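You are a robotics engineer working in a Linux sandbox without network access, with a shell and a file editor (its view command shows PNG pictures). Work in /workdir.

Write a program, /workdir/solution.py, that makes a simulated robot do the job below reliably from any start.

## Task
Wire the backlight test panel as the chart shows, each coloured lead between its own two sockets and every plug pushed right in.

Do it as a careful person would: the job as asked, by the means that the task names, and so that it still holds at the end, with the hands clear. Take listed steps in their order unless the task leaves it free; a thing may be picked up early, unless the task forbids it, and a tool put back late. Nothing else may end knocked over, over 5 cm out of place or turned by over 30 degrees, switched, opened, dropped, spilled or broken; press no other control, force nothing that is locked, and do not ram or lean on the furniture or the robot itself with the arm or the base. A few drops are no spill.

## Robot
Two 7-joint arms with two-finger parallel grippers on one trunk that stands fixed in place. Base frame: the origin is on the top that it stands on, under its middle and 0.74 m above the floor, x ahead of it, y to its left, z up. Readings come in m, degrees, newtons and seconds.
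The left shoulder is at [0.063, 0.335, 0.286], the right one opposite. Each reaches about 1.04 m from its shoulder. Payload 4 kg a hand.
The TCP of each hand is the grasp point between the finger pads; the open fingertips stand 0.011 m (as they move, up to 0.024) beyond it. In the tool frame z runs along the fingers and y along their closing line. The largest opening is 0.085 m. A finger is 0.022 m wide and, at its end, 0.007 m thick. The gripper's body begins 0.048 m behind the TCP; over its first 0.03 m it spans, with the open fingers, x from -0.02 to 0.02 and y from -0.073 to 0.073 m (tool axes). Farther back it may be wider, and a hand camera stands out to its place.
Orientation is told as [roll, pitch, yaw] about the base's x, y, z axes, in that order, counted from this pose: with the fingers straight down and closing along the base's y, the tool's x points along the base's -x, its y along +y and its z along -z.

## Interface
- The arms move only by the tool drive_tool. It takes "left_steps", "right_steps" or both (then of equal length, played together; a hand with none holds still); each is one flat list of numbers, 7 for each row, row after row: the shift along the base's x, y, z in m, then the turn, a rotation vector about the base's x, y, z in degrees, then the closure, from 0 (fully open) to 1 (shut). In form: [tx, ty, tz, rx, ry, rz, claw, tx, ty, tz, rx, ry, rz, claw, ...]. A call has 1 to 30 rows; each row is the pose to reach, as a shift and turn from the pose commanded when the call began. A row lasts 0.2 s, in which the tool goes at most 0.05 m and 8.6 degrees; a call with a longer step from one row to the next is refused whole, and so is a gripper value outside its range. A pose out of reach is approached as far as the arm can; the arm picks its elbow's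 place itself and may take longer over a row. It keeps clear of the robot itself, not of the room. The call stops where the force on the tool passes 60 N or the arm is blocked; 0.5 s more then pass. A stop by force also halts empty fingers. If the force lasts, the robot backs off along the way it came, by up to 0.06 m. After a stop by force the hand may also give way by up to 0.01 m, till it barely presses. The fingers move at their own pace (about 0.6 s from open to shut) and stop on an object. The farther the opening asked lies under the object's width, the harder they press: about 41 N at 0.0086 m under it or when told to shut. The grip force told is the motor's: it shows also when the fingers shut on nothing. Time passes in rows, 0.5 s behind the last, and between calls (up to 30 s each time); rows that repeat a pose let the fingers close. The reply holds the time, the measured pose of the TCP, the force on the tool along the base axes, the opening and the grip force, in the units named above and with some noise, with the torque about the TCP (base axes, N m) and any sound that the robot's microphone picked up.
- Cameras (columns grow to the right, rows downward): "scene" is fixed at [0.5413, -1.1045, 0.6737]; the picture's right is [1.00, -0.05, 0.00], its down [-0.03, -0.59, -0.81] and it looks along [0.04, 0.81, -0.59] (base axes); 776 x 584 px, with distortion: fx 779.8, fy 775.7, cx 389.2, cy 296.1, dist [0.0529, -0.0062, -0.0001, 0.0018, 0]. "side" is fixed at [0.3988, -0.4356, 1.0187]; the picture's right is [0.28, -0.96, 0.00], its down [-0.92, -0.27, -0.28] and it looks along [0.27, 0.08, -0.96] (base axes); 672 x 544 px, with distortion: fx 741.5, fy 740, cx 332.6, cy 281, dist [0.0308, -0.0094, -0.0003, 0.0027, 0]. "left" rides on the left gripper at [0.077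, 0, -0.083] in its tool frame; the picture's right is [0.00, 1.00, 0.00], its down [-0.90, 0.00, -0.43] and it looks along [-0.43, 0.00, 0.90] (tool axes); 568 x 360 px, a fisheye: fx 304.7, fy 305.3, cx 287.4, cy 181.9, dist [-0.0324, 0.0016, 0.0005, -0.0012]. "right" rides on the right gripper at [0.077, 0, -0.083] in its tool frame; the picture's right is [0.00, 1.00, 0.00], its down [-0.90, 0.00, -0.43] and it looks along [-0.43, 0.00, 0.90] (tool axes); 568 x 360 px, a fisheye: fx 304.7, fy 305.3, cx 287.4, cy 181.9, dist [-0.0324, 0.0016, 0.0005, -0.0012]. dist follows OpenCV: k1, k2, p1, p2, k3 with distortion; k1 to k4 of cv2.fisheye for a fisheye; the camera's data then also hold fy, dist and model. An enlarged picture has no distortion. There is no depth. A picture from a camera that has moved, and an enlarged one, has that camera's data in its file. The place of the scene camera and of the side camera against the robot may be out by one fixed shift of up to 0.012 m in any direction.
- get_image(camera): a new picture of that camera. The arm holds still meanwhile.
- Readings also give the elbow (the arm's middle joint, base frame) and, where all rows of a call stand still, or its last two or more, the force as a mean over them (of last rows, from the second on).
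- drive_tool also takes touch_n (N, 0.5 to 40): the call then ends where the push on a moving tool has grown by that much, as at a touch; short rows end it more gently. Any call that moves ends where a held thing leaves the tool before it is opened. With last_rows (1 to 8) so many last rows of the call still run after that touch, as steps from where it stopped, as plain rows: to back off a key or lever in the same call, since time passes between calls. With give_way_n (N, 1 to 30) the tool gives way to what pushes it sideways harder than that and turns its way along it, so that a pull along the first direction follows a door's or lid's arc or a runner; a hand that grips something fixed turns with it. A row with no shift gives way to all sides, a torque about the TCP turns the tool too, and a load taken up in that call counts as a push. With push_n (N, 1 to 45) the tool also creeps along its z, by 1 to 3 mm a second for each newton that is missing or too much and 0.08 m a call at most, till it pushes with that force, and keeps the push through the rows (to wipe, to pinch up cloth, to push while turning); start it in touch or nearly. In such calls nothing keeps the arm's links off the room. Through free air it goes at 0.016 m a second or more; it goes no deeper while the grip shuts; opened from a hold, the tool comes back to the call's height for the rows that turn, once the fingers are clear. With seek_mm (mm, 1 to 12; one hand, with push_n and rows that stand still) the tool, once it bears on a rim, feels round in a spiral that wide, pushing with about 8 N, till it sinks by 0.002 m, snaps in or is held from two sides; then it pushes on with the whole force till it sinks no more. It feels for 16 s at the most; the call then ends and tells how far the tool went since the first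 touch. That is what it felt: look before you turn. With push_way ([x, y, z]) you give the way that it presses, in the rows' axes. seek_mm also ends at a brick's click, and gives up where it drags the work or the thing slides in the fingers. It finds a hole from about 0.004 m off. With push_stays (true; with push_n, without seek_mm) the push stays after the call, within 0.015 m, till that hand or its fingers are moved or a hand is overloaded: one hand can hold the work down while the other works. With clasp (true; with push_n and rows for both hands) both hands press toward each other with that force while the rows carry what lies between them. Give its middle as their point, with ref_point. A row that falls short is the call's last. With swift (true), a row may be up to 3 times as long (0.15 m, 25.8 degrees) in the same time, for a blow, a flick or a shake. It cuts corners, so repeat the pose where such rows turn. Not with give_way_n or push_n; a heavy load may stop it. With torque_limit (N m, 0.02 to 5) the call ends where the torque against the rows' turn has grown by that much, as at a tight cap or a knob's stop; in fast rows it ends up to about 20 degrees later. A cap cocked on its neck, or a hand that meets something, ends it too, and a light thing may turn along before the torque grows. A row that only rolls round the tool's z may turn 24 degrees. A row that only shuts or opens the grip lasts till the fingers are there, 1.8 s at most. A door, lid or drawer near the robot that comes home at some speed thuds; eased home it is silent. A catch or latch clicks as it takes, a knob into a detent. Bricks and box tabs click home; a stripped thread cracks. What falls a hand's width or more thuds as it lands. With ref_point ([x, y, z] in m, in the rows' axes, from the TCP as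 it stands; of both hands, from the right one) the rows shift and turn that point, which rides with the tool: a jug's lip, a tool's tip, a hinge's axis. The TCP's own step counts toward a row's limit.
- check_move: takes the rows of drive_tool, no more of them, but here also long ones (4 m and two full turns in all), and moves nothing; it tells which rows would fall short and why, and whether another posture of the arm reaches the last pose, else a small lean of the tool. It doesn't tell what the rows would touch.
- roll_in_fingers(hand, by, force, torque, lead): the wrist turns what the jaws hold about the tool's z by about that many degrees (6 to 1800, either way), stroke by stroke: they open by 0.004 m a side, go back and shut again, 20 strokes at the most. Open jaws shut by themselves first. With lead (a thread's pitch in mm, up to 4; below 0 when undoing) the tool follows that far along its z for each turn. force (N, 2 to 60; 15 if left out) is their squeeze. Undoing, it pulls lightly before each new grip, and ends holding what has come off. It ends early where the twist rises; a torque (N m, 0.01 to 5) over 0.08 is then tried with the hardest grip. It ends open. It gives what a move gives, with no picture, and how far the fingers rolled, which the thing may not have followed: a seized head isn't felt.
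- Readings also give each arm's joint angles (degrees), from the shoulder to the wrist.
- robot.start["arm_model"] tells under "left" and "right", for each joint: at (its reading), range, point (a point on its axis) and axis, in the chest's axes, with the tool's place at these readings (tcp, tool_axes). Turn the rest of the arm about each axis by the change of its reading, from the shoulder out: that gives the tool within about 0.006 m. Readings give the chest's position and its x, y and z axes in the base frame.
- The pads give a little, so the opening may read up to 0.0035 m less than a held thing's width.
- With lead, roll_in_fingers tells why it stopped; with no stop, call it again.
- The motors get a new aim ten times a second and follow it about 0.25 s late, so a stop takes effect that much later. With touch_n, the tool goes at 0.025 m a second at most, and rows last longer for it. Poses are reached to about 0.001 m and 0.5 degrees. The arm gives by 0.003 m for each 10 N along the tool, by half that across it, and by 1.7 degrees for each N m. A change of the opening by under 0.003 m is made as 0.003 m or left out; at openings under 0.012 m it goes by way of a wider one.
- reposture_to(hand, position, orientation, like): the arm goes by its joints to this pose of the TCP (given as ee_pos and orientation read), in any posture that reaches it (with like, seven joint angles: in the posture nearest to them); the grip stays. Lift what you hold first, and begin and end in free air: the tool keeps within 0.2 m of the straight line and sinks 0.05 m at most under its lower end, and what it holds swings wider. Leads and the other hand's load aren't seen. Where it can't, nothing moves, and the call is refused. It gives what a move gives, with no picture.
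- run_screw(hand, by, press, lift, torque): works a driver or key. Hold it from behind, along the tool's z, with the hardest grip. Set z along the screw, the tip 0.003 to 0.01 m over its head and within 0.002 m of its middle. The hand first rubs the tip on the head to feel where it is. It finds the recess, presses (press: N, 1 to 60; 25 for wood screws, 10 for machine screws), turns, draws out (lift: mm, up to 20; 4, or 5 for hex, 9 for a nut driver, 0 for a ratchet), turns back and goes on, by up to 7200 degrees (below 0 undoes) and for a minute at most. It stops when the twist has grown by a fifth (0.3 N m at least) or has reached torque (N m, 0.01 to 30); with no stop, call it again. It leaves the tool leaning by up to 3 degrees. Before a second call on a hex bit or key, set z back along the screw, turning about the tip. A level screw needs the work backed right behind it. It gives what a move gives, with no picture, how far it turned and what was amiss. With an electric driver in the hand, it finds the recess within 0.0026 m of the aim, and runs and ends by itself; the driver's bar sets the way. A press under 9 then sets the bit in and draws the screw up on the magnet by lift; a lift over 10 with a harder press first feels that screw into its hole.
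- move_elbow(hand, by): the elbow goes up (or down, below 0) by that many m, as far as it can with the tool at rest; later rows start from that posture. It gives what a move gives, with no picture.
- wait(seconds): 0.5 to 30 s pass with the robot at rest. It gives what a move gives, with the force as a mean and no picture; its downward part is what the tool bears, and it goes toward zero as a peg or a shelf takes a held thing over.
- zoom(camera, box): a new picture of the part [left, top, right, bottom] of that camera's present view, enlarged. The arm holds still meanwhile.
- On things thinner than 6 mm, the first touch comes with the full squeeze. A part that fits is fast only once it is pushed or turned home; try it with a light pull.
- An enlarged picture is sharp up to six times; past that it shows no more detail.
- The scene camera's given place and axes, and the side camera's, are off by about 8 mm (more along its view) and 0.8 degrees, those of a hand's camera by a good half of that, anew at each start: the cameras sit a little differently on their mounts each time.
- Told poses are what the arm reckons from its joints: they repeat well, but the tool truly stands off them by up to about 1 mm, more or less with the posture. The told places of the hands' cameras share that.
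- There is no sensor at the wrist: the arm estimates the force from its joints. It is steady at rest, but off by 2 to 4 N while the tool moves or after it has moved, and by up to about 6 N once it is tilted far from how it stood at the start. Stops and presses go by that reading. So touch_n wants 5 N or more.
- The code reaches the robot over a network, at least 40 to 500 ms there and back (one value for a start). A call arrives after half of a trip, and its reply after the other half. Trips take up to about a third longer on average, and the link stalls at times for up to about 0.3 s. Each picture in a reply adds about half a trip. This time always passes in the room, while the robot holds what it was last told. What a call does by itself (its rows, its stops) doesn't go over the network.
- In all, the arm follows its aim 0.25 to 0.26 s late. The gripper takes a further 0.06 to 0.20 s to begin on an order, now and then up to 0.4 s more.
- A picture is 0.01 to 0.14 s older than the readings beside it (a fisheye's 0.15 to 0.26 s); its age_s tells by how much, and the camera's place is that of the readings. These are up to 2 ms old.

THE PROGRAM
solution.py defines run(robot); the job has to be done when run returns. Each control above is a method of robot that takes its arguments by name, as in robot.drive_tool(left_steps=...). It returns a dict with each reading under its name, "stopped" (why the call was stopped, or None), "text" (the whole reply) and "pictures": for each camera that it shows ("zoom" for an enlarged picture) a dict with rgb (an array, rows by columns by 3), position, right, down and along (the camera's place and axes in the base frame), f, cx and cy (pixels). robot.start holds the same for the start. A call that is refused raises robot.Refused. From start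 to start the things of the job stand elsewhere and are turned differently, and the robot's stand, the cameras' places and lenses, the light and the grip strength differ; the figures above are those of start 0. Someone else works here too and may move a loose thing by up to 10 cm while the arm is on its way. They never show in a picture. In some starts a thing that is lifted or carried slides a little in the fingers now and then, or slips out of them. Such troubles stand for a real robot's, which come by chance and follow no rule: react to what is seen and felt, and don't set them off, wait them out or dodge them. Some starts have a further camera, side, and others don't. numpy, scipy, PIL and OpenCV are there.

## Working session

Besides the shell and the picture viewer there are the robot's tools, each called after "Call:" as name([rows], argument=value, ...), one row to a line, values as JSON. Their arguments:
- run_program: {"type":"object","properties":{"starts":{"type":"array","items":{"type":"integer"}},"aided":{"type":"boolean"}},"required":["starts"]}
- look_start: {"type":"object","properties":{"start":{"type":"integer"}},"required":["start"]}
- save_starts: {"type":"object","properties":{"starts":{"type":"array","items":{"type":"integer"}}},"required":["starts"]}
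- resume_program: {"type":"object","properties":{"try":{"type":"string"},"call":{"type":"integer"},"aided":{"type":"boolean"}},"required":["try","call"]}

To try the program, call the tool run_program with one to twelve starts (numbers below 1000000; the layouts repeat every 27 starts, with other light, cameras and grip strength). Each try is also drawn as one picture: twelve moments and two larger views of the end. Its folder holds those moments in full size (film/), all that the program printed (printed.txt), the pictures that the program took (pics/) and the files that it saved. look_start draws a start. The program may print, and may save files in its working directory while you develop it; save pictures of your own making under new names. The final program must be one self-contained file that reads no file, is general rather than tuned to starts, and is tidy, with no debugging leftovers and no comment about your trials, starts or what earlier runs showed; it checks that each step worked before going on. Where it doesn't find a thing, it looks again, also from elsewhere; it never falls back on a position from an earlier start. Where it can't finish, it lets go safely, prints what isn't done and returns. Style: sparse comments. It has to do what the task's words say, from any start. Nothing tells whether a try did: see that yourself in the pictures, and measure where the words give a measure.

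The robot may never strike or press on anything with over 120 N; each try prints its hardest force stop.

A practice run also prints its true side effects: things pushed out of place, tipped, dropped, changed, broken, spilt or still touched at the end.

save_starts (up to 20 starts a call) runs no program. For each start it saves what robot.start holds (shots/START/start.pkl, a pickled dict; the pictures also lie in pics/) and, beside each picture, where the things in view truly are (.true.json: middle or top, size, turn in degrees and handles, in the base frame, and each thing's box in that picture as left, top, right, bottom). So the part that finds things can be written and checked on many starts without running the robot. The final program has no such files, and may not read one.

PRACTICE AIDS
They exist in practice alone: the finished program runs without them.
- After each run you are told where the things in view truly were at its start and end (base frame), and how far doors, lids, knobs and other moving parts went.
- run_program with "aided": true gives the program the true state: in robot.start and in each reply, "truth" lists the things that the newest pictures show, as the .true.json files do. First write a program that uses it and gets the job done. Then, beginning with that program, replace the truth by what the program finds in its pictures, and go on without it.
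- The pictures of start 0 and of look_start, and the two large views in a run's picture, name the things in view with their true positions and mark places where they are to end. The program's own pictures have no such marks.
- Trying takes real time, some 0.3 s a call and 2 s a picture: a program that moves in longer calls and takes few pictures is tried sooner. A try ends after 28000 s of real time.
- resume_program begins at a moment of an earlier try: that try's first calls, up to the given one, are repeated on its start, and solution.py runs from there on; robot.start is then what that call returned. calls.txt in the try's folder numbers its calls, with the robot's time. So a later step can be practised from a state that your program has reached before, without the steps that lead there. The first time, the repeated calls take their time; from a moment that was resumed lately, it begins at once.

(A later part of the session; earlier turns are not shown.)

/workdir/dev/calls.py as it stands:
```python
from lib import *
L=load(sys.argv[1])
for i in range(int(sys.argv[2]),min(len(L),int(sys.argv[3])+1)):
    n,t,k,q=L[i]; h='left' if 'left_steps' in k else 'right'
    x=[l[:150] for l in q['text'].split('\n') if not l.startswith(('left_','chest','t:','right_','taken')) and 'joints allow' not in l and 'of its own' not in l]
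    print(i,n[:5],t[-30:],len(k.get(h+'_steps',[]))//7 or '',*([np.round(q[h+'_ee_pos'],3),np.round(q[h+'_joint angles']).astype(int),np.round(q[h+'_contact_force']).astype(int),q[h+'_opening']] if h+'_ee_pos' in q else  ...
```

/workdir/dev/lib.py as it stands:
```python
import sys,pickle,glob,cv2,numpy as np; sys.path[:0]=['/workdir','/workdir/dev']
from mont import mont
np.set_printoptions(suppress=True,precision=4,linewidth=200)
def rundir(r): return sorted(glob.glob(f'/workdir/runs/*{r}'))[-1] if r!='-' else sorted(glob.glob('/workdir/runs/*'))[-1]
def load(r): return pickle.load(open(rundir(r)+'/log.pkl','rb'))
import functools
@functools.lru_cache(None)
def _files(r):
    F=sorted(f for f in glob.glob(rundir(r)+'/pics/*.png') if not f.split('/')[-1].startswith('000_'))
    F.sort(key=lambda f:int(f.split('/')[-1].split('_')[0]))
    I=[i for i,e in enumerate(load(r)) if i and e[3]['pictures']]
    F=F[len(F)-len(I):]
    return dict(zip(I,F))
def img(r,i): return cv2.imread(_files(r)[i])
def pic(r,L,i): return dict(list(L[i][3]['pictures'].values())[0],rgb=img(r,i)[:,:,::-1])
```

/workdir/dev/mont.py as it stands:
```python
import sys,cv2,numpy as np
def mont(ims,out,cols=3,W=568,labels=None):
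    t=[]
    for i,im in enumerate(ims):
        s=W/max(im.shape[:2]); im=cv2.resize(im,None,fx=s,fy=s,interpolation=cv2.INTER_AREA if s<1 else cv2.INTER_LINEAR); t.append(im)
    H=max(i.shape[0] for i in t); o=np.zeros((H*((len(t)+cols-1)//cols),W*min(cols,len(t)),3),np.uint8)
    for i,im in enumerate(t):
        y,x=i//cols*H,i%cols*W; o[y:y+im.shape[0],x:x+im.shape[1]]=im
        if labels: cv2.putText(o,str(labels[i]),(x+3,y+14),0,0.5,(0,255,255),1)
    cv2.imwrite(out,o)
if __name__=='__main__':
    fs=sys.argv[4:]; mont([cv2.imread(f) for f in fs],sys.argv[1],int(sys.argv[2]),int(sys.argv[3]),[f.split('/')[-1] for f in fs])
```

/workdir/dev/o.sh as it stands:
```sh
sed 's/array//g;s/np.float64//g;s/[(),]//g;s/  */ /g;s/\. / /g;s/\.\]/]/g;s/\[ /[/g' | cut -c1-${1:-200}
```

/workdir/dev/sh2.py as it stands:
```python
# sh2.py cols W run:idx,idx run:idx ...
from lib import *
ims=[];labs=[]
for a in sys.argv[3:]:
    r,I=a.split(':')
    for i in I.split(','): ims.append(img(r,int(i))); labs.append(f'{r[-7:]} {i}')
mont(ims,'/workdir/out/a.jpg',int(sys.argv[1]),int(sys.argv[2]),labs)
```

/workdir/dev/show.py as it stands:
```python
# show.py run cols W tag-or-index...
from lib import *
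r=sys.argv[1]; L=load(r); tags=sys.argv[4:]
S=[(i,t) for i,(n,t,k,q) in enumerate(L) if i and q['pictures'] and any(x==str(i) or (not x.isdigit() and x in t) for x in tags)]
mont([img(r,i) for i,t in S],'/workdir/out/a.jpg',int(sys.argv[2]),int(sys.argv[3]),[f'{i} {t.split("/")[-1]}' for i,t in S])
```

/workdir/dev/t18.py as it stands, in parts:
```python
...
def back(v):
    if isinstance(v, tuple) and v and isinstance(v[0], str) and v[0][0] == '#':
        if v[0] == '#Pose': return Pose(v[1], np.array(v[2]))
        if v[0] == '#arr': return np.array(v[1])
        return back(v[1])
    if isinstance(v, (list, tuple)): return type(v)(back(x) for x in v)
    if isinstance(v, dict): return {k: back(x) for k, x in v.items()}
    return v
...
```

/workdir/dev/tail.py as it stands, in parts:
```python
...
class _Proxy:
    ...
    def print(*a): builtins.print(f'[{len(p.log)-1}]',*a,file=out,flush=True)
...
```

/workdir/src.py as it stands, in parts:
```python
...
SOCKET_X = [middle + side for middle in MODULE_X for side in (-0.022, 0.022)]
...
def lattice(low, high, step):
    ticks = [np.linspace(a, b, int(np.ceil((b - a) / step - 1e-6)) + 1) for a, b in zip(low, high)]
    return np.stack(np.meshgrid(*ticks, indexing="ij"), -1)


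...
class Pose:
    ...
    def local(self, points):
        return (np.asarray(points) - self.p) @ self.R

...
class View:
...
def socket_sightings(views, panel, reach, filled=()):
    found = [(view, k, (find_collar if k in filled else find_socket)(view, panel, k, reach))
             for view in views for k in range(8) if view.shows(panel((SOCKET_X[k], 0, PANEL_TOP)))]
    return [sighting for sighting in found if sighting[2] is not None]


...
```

View /workdir/out/a.jpg

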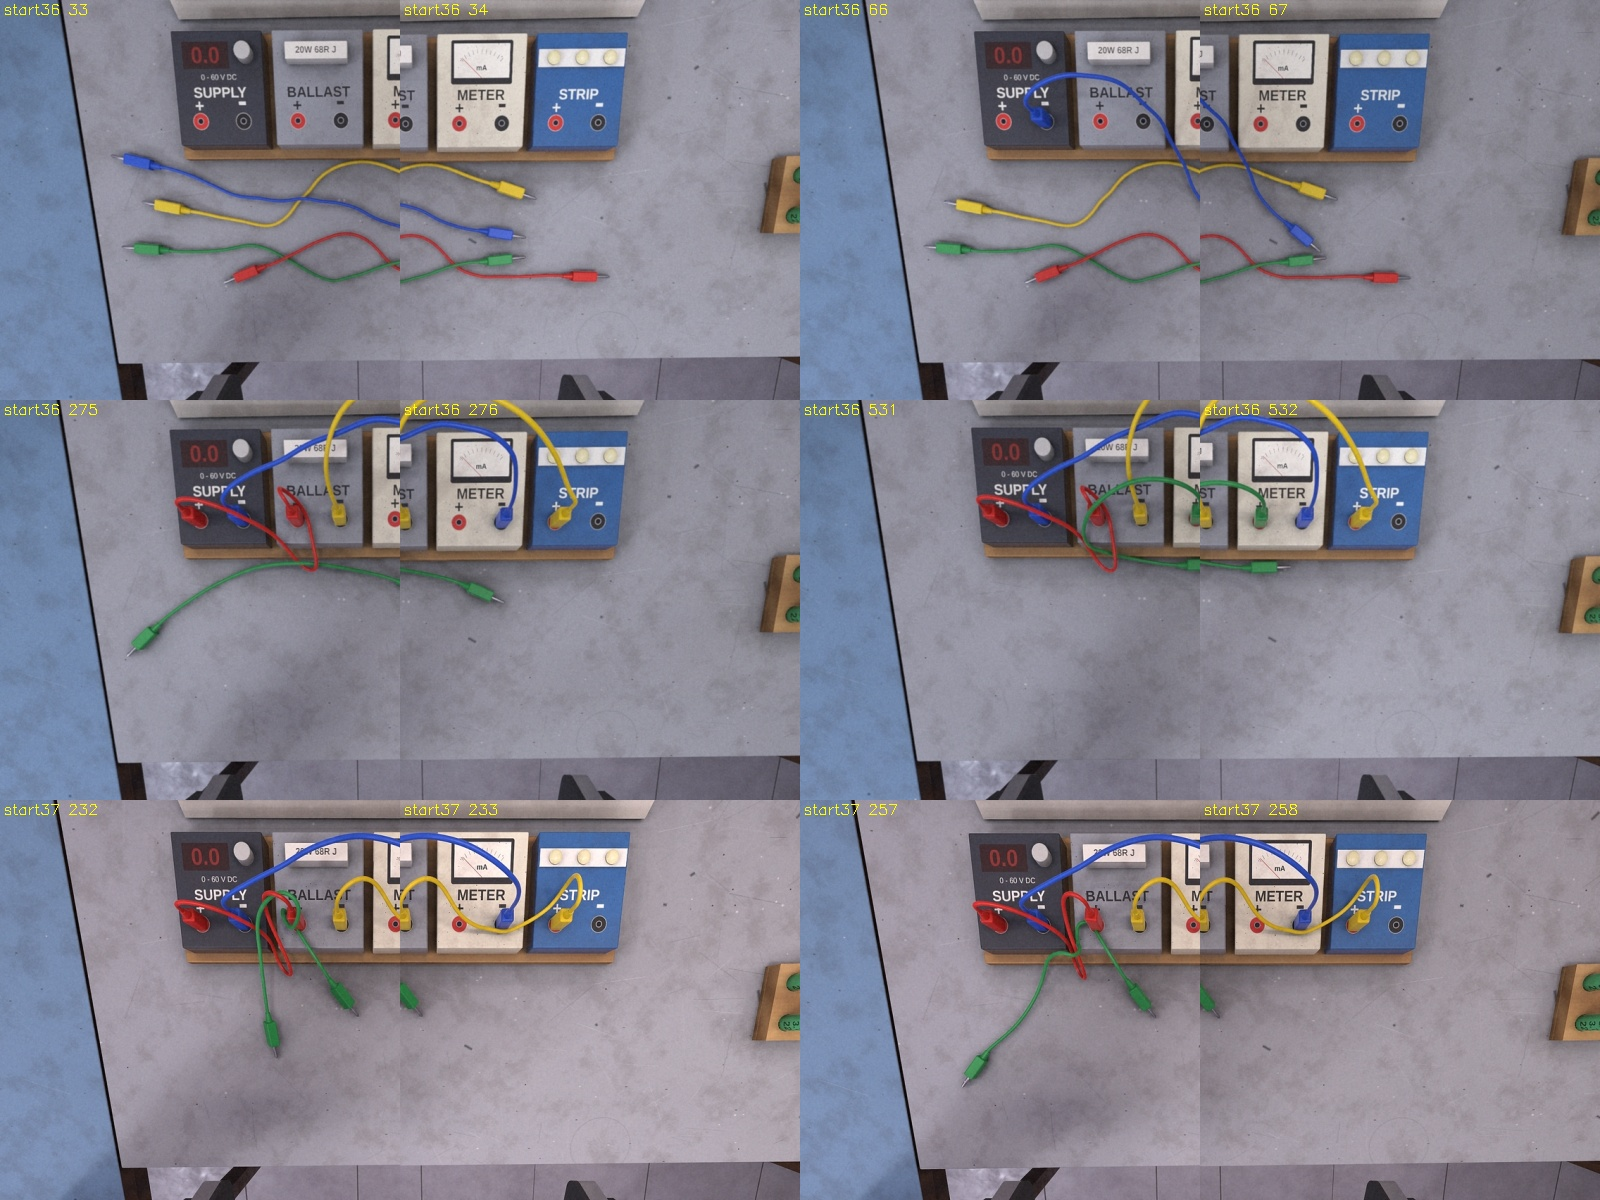

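```bash
cd /workdir/dev; grep -h calib ../runs/026_start38/out.txt | sh o.sh; for s in 36 37 39 40 41 42 43 44; do grep -h calib ../runs/026_start$s/out.txt | tail -1| sh o.sh; done; python3 show.py 026_start38 4 400 5 6 9 12 15 18 358 359 | head; python3 calls.py 026_start38 3 9 | cut -c1-60
```

```text
[18] calib 22 [12.6995 -0.6503 1.8283 6.9415 -13.2958 4.9985] [0.6964 -0.3657 0 ] -44.983257373034235 1.2082850848046558
[36] calib 21 [18.4744 0.7045 4.5839 13.1984 -34.9948 4.3773] [0.6967 -0.3666 0 ] -44.91678757010538 1.749343183643456
[54] calib 22 [14.9382 -0.9785 3.0638 8.1024 -20.7718 0.6855] [0.6961 -0.3659 0 ] -44.98658096946719 1.6061916819124564
[75] calib 21 [13.9837 -1.2926 1.4732 5.4899 -17.1857 3.7815] [0.6964 -0.3657 0 ] -45.06055236889387 1.0210159301706307
[94] calib 21 [21.6954 0.7045 5.5465 11.9951 -46.6775 8.4752] [0.6973 -0.3668 0 ] -45.03966799215326 1.718287135373274
[116] calib 20 [9.6551 -2.6233 -1.3969 -0.4032 -0.8748 4.8947] [0.6964 -0.3646 0 ] -44.93743829095883 0.2877532820623646
[122] calib 32 [7.5433 -2.6743 -2.0283 -0.9221 5.9259 5.7819] [0.6965 -0.3644 0 ] -44.91243704993089 0.22946088807983306
[24] calib 37 [-0.0208 -0.81 -16.927 -0.5513 -7.2705 0.9115] [0.6829 -0.2934 0 ] -45.66988854844954 0.16260202539084395
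[24] calib 37 [1.3632 -0.0279 2.0362 -12.6931 -3.0973 0.4565] [0.689 -0.364 0 ] -45.73890055056209 0.27826924181187995
[24] calib 37 [3.5871 1.3429 -3.9384 1.5932 2.7771 -1.6705] [0.6901 -0.3797 0 ] -44.61327597976711 0.15590924882581877
[24] calib 37 [-1.2614 -2.1518 -4.5411 -5.7287 -3.8013 -2.8288] [0.6907 -0.3841 0 ] -44.264798315163155 0.2000070518646621
[24] calib 36 [-2.4305 -7.9599 9.6051 -3.4371 -5.2522 3.6992] [0.6934 -0.3031 0 ] -42.60386961593464 0.18775737527393882
[24] calib 37 [-3.4964 3.0013 -5.7682 3.3127 -2.588 -4.8425] [0.6775 -0.287 0 ] -46.35075363851655 0.23194760375356244
[24] calib 37 [-4.94 -2.9584 -6.784 4.7159 -0.0396 3.4757] [0.6949 -0.3038 0 ] -46.28328366851938 0.3019479205369633
[24] calib 37 [2.4073 2.5869 8.0003 4.1173 8.4933 3.165 ] [0.6801 -0.2946 0 ] -47.38842230690617 0.18232411952963723
3 check librate_camera/look/move/route 2 every row is in rea
4 drive alibrate_camera/look/move/line 9 [ 0.612 -0.423  0.2
5 zoom re_panel/calibrate_camera/look 
6 get_i el/calibrate_camera/whole_view 
7 check librate_camera/look/move/route 1 every row is in rea
8 drive alibrate_camera/look/move/line 5 [ 0.539 -0.407  0.1
9 zoom re_panel/calibrate_camera/look 
```

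View /workdir/out/a.jpg

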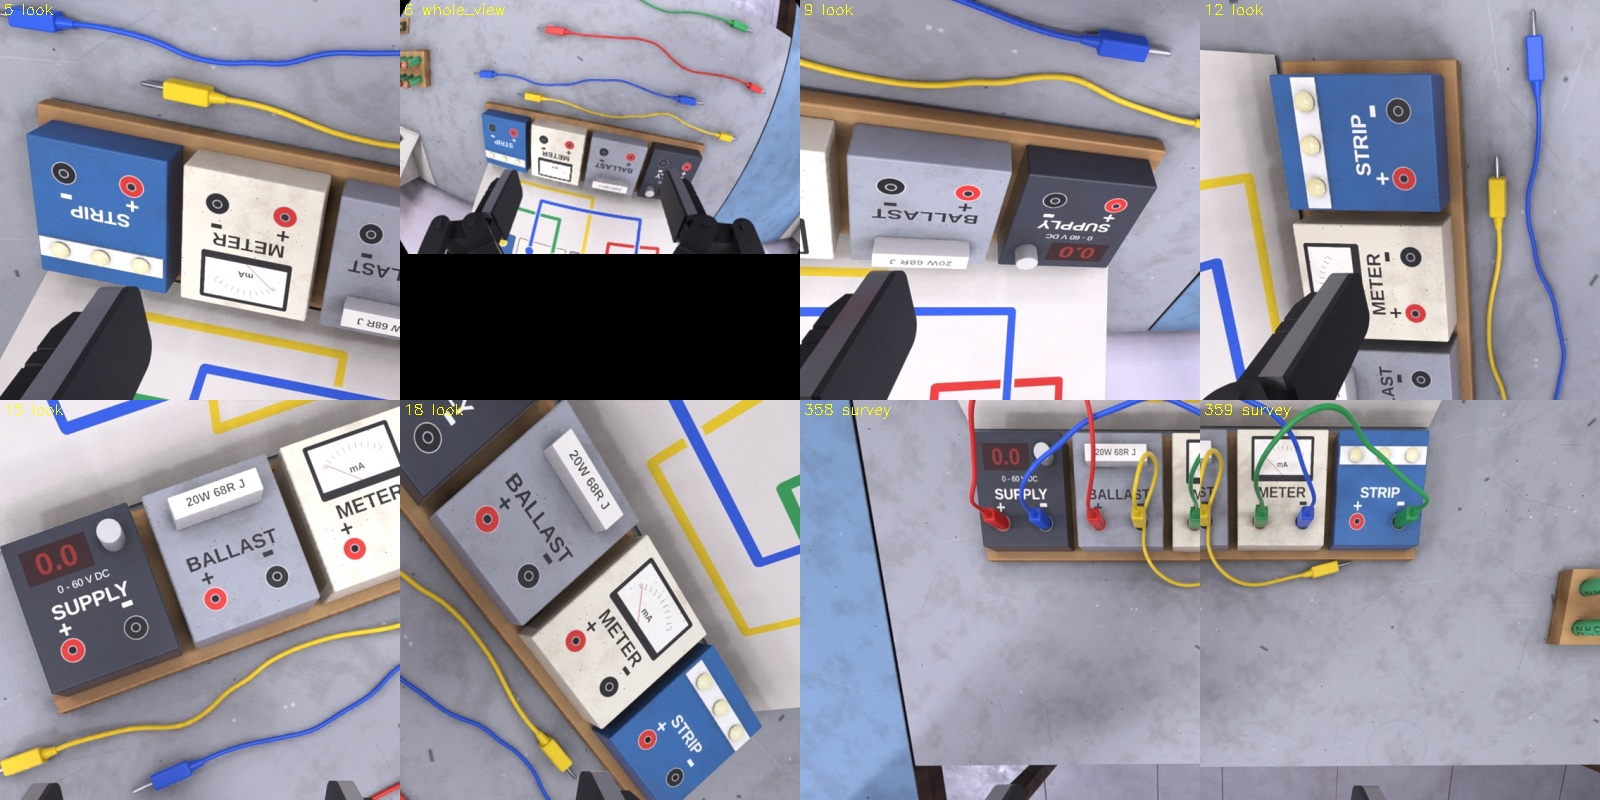

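```bash
cd /workdir/dev; cat > t19.py <<'E'
from t18 import *
r='026_start38'; L=load(r); S=pickle.load(open(rundir(r)+'/states.pkl','rb'))
P=back(S[8])['panel']
shifts = lattice((-0.02,-0.02,0),(0.02,0.02,0),0.02).reshape(-1,3)
for i in (5,9,12,15,18):
    v=View(pic(r,L,i))
    f=lambda s:[(k,*(1000*(P.local(p)-(SOCKET_X[k],0,0)))[:2].round().astype(int).tolist()) for _,k,p in s]
    print(i,f(socket_sightings([v],P,.018)),'|',f(max((socket_sightings([v],P@Pose(s),.016) for s in shifts),key=len)))
E
python3 t19.py; python3 sh2.py 4 400 026_start37:33,34,168,169,199,200 026_start38:382,385 026_start40:114,116,122,125 2>&1 | tail -1; grep -h "held\|hole\|enter" ../runs/026_start40/out.txt | sed -n 9,13p | sh o.sh; grep -h "push\|insp" ../runs/026_start40/out.txt | sed -n 10,32p | sh o.sh
```

```text
5 [(3, -2, 0), (4, -2, 0), (5, -2, 1), (6, -2, 1), (7, -1, 1)] | [(3, -2, 0), (4, -2, 0), (5, -2, 1), (6, -2, 1), (7, -1, 1)]
9 [(0, -2, -1), (1, -3, -1), (2, -3, 0), (3, -3, 1)] | [(0, -2, -1), (1, -3, -1), (2, -3, 0), (3, -3, 1)]
12 [(3, -13, 4), (4, -14, 4), (5, -14, 4), (6, -14, 4), (7, -15, 4)] | [(3, -14, 4), (4, -14, 4), (5, -14, 4), (6, -14, 4), (7, -15, 4)]
15 [(4, 13, -15)] | [(0, -20, -5), (1, -21, -5), (2, -21, -4), (3, -22, -5), (4, -23, -4)]
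18 [(1, -14, -15), (2, -15, -15), (3, -16, -15), (4, -17, -15), (5, -18, -15), (6, 16, 13), (7, 15, -17)] | [(1, -14, -15), (2, -15, -15), (3, -16, -15), (4, -17, -15), (5, -18, -15), (6, -20, -15), (7, -22, -15)]
KeyError: 114
[88] enter [-0.2 0.1 7.1] 
[88] enter [-0.2 0.1 7.1] 
[116] held 0.93 [1.2 0.2 1.3] [-0.3 0.4 0.3] 0.012
[118] held 0.95 [-2.6 0.1 6.1] [-0.4 4.6 -0.1] 0.012
[118] hole [-0.8 0.7 0 ]
[121] push 7 [-0.3 2.4 3.4] [0.3 -0.1 0.1] [-2 -1 10] 
[122] push 11 [-0.4 2.5 3.3] [0.3 -0.4 0.1] [-1 -2 18] 
[123] push 15 [-0.3 2.6 3.1] [0.2 -0.2 0.3] [-2 -2 24] 
[124] push 19 [-0.4 2.6 3.1] [0.3 -0.6 0.5] [-2 -5 31] 
[125] push 23 [-0.7 2.6 2.9] [0.5 -0.7 0.1] [-4 -5 37] 
[126] push 27 [-0.6 3 2.1] [0.5 -0.9 0.2] [-4 -5 44] 
[137] insp 0 [6.8]
[140] insp 0 [6.8 None]
[143] insp 0 [6.8 None 5.7]
[149] push 7 [0.5 1 2.7] [0.3 -0.1 0.1] [-1 0 8] 
[150] push 11 [0.2 1.4 -1.4] [-0.1 -0.1 0.2] [-3 -0 9] snap 
[151] push 15 [0.1 1.8 -1.5] [0.2 -0.3 0.2] [-3 -1 15] snap 
[162] insp 0 [-0.7]
[187] push 7 [0.3 0.2 4 ] [0.4 0 0.2] [-3 -1 8] 
[188] push 11 [0.2 0.5 0.4] [-0.1 0 0.3] [-3 0 10] snap 
[189] push 15 [0.2 0.7 -0.9] [0 -0.1 0.3] [-4 -1 14] snap 
[218] push 7 [-0.5 -0 5 ] [0.5 0.1 0.1] [-3 -2 9] 
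[219] push 11 [-0.4 0.1 4.1] [0.5 -0.3 0.2] [-4 -2 14] 
[220] push 15 [-0.2 0.3 0.4] [0.3 -0.1 0.3] [-5 -1 14] snap 
[221] push 19 [-0.4 -0.1 -0.5] [0.5 -0.2 0.2] [-6 -2 19] snap 
[250] push 7 [0.4 0.4 4.9] [0.3 -0 0.3] [-2 -0 7] 
[251] push 11 [0.1 0.4 4.1] [0.4 -0 0 ] [-3 -1 10] 
[252] push 15 [0.2 0.3 2.8] [0.6 -0.1 0.2] [-4 -2 13] 
```

```bash
cd /workdir/dev; python3 sh2.py 4 400 026_start37:168,169,199,200 026_start38:382,385,388,391; python3 - <<'E' | sh o.sh
from t18 import *
for r,c in (('026_start37',170),('026_start36',212),('026_start36',35)):
    S=pickle.load(open(rundir(r)+'/states.pkl','rb')); print(r,{k:[len(p) for p in v] for k,v in back(S[c])['cords'].items()})
E
cp ../out/a.jpg ../out/b.jpg; python3 t18.py 026 | sh o.sh
```

```text
026_start37 {'red': [1367 699] 'yellow': [] 'green': [662 1413] 'blue': []}
026_start36 {'red': [1088 982] 'yellow': [] 'green': [972 983] 'blue': []}
026_start36 {'red': [1075 919] 'yellow': [992 1145] 'green': [940 1001] 'blue': [1989]}
026_start36 260 red guess [0.2 -0.4 -0.2] 0.82 [0.2 -0.9 -0.1] 0.84 [1.3 -0.8 -1.2]
026_start37 149 yellow guess [-0.2 0.2 0 ] 0.52 [-0.8 0.6 -1.1] 0.75 [2 -0.5 -1.5]
026_start37 216 red guess [0 0.9 -0.9] 0.73 [1.1 0.1 0.1] 0.86 [-4 0.5 8.3]
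026_start37 218 red guess [0.6 0.6 -0 ] 0.74 [0.6 -0.4 0.4] 0.97 [-1 -0.2 2.9]
026_start39 183 red guess [1.5 -0.1 -0.1] 0.85 [1.1 0.2 -0.2] 0.81 [2.7 0.1 -2.5]
026_start40 118 red guess [0.3 -0.1 -0.4] 0.77 [0.2 -0 -0 ] 0.98 [-1 0.1 2 ]
026_start40 314 green guess [0.7 -0.8 -0.6] 0.83 [0.6 -0.7 -0.2] 1.0 [-1.4 -0.7 3.1]
026_start41 52 yellow guess [0.6 0.1 -0.2] 0.77 [-0.2 -0 -0.9] 0.84 [-3.7 -0.2 5 ]
026_start43 113 yellow guess [2.1 -0.1 -1.8] 1.0 [0.9 0.1 -2.5] 1.0 [1 0.1 -2.7]
026_start43 115 yellow guess [1 -0.4 -2.8] 1.0 [0.7 -0.3 -2.5] 1.0 [0.9 -0.2 -2.6]
141
```

View /workdir/out/b.jpg

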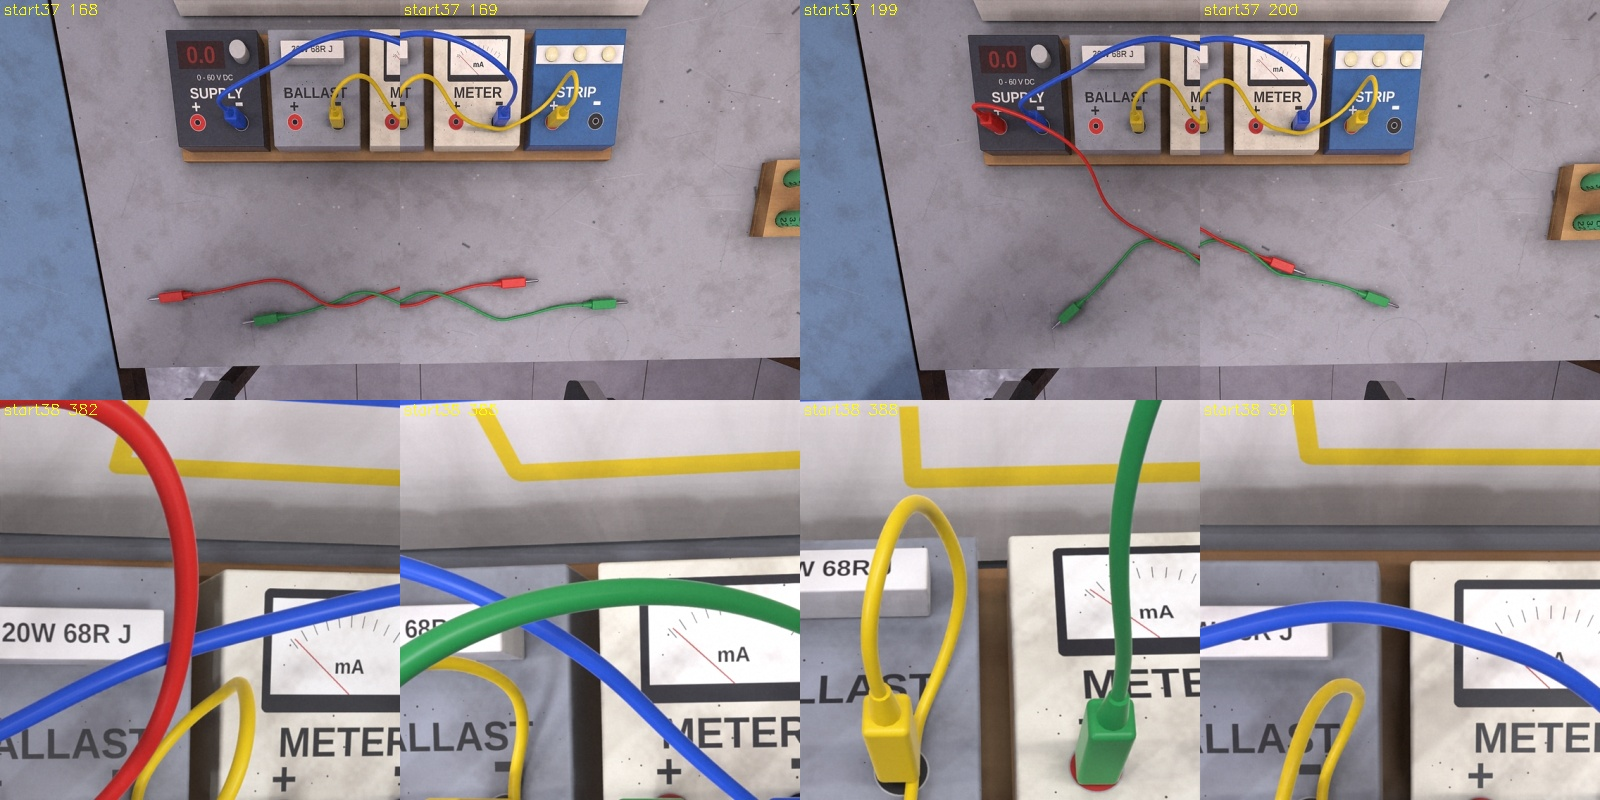

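View /workdir/out/a.jpg

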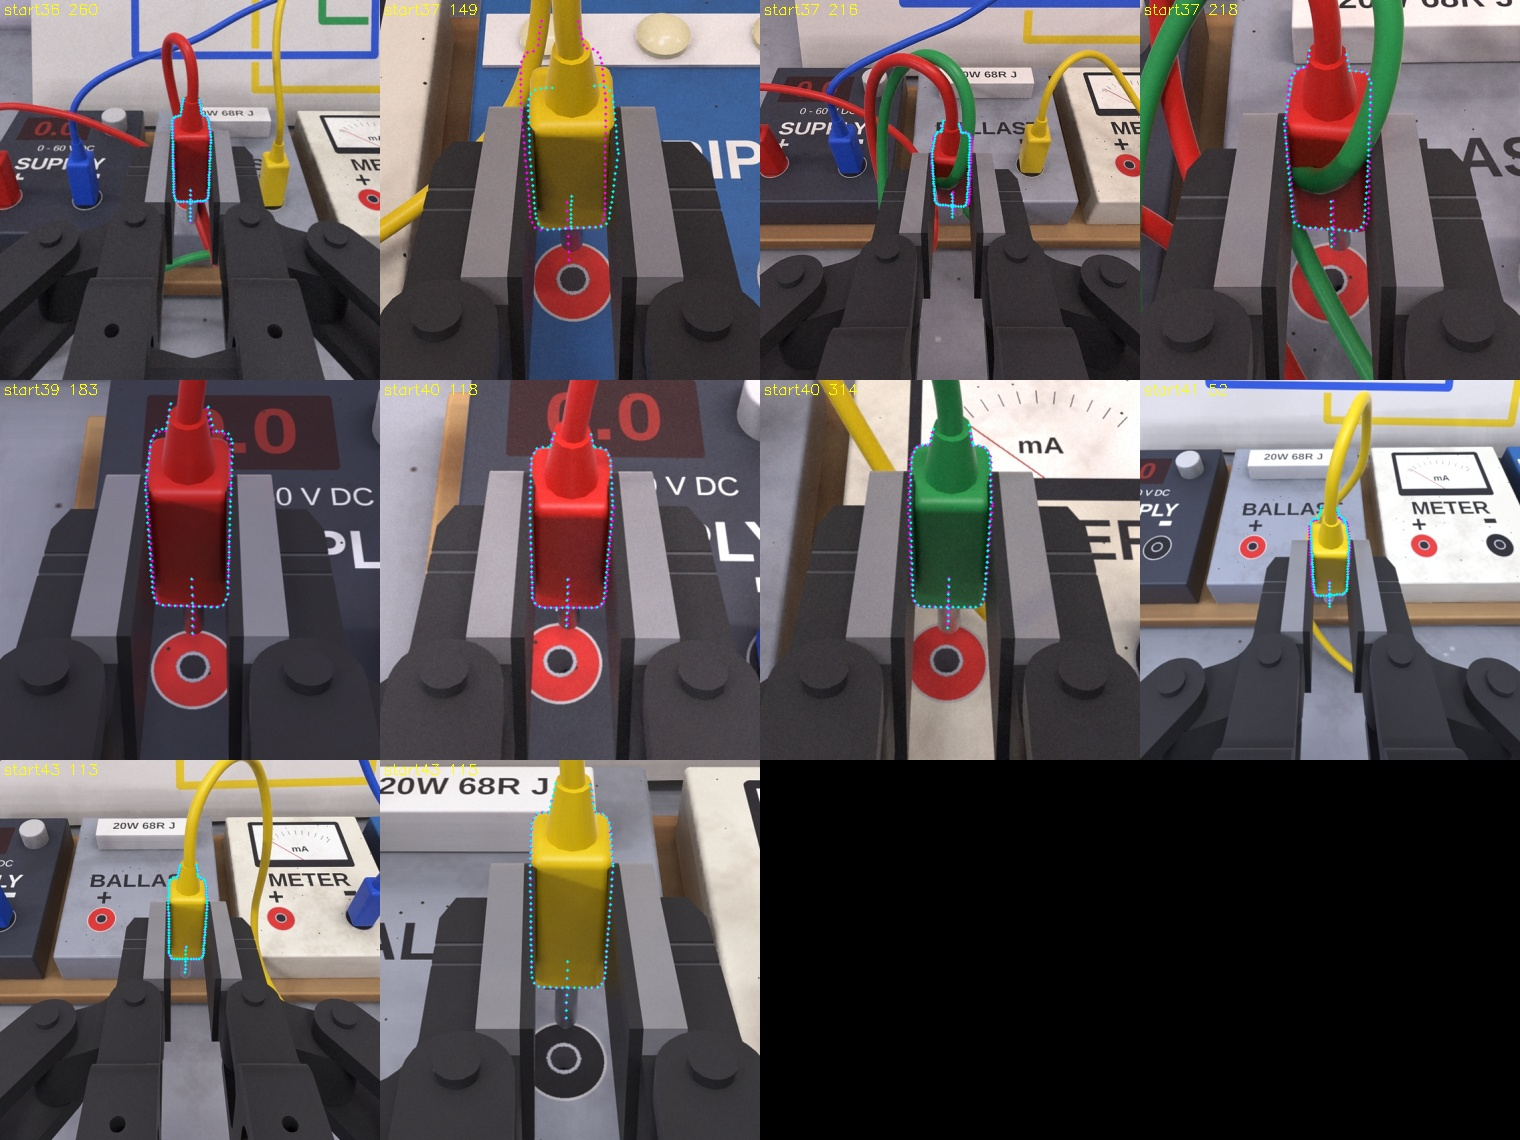

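```bash
cd /workdir/dev; grep -h "insp 4" ../runs/026_start41/out.txt | sh o.sh | tr '\n' ' '; grep -h "insp [25]" ../runs/026_start37/out.txt | sh o.sh | tr '\n' ' '; python3 - <<'E'
from lib import *
def idx(r,tag,a,b): return [i for i,e in enumerate(load(r)) if a<=i<=b and e[3]['pictures'] and tag in e[1]]
import re
A=idx('026_start41','see_held',263,300)[-1:]+[int(x) for x in re.findall(r'\[(\d+)\]\s+insp 4',open(rundir('026_start41')+'/out.txt').read())][::2][:5]
B=idx('026_start38','see_held',327,359)
C=[int(x) for x in re.findall(r'\[(\d+)\]\s+insp 2',open(rundir('026_start37')+'/out.txt').read())][::3]+[int(x) for x in re.findall(r'\[(\d+)\]\s+insp 5',open(rundir('026_start37')+'/out.txt').read())][:4]
import os
j=lambda v:','.join(map(str,v))
os.system(f'python3 sh2.py 4 380 026_start41:{j(A)} 026_start38:{j(B)} 026_start37:{j(C)}')
E
```

```text
[306] insp 4 [3.3] [309] insp 4 [3.3 3.5] [312] insp 4 [3.3 3.5 3.4] [337] insp 4 [2.2] [340] insp 4 [2.2 2.7] [343] insp 4 [2.2 2.7 2.6] [366] insp 4 [0.9] [379] insp 4 [0.9] [548] insp 2 [2.3] [551] insp 2 [2.3 2.6] [554] insp 2 [2.3 2.6 2.4] [576] insp 5 [1.2] [579] insp 5 [1.2 3.9] [582] insp 5 [1.2 3.9 None] [613] insp 2 [-0.1] [616] insp 5 [1.4] [619] insp 5 [1.4 -2.1] [629] insp 2 [-0.0] [632] insp 5 [1.5] [635] insp 5 [1.5 None] [638] insp 5 [1.5 None None] [669] insp 5 [1.7] [679] insp 2 [-0.1] [682] insp 5 [1.6] 
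```

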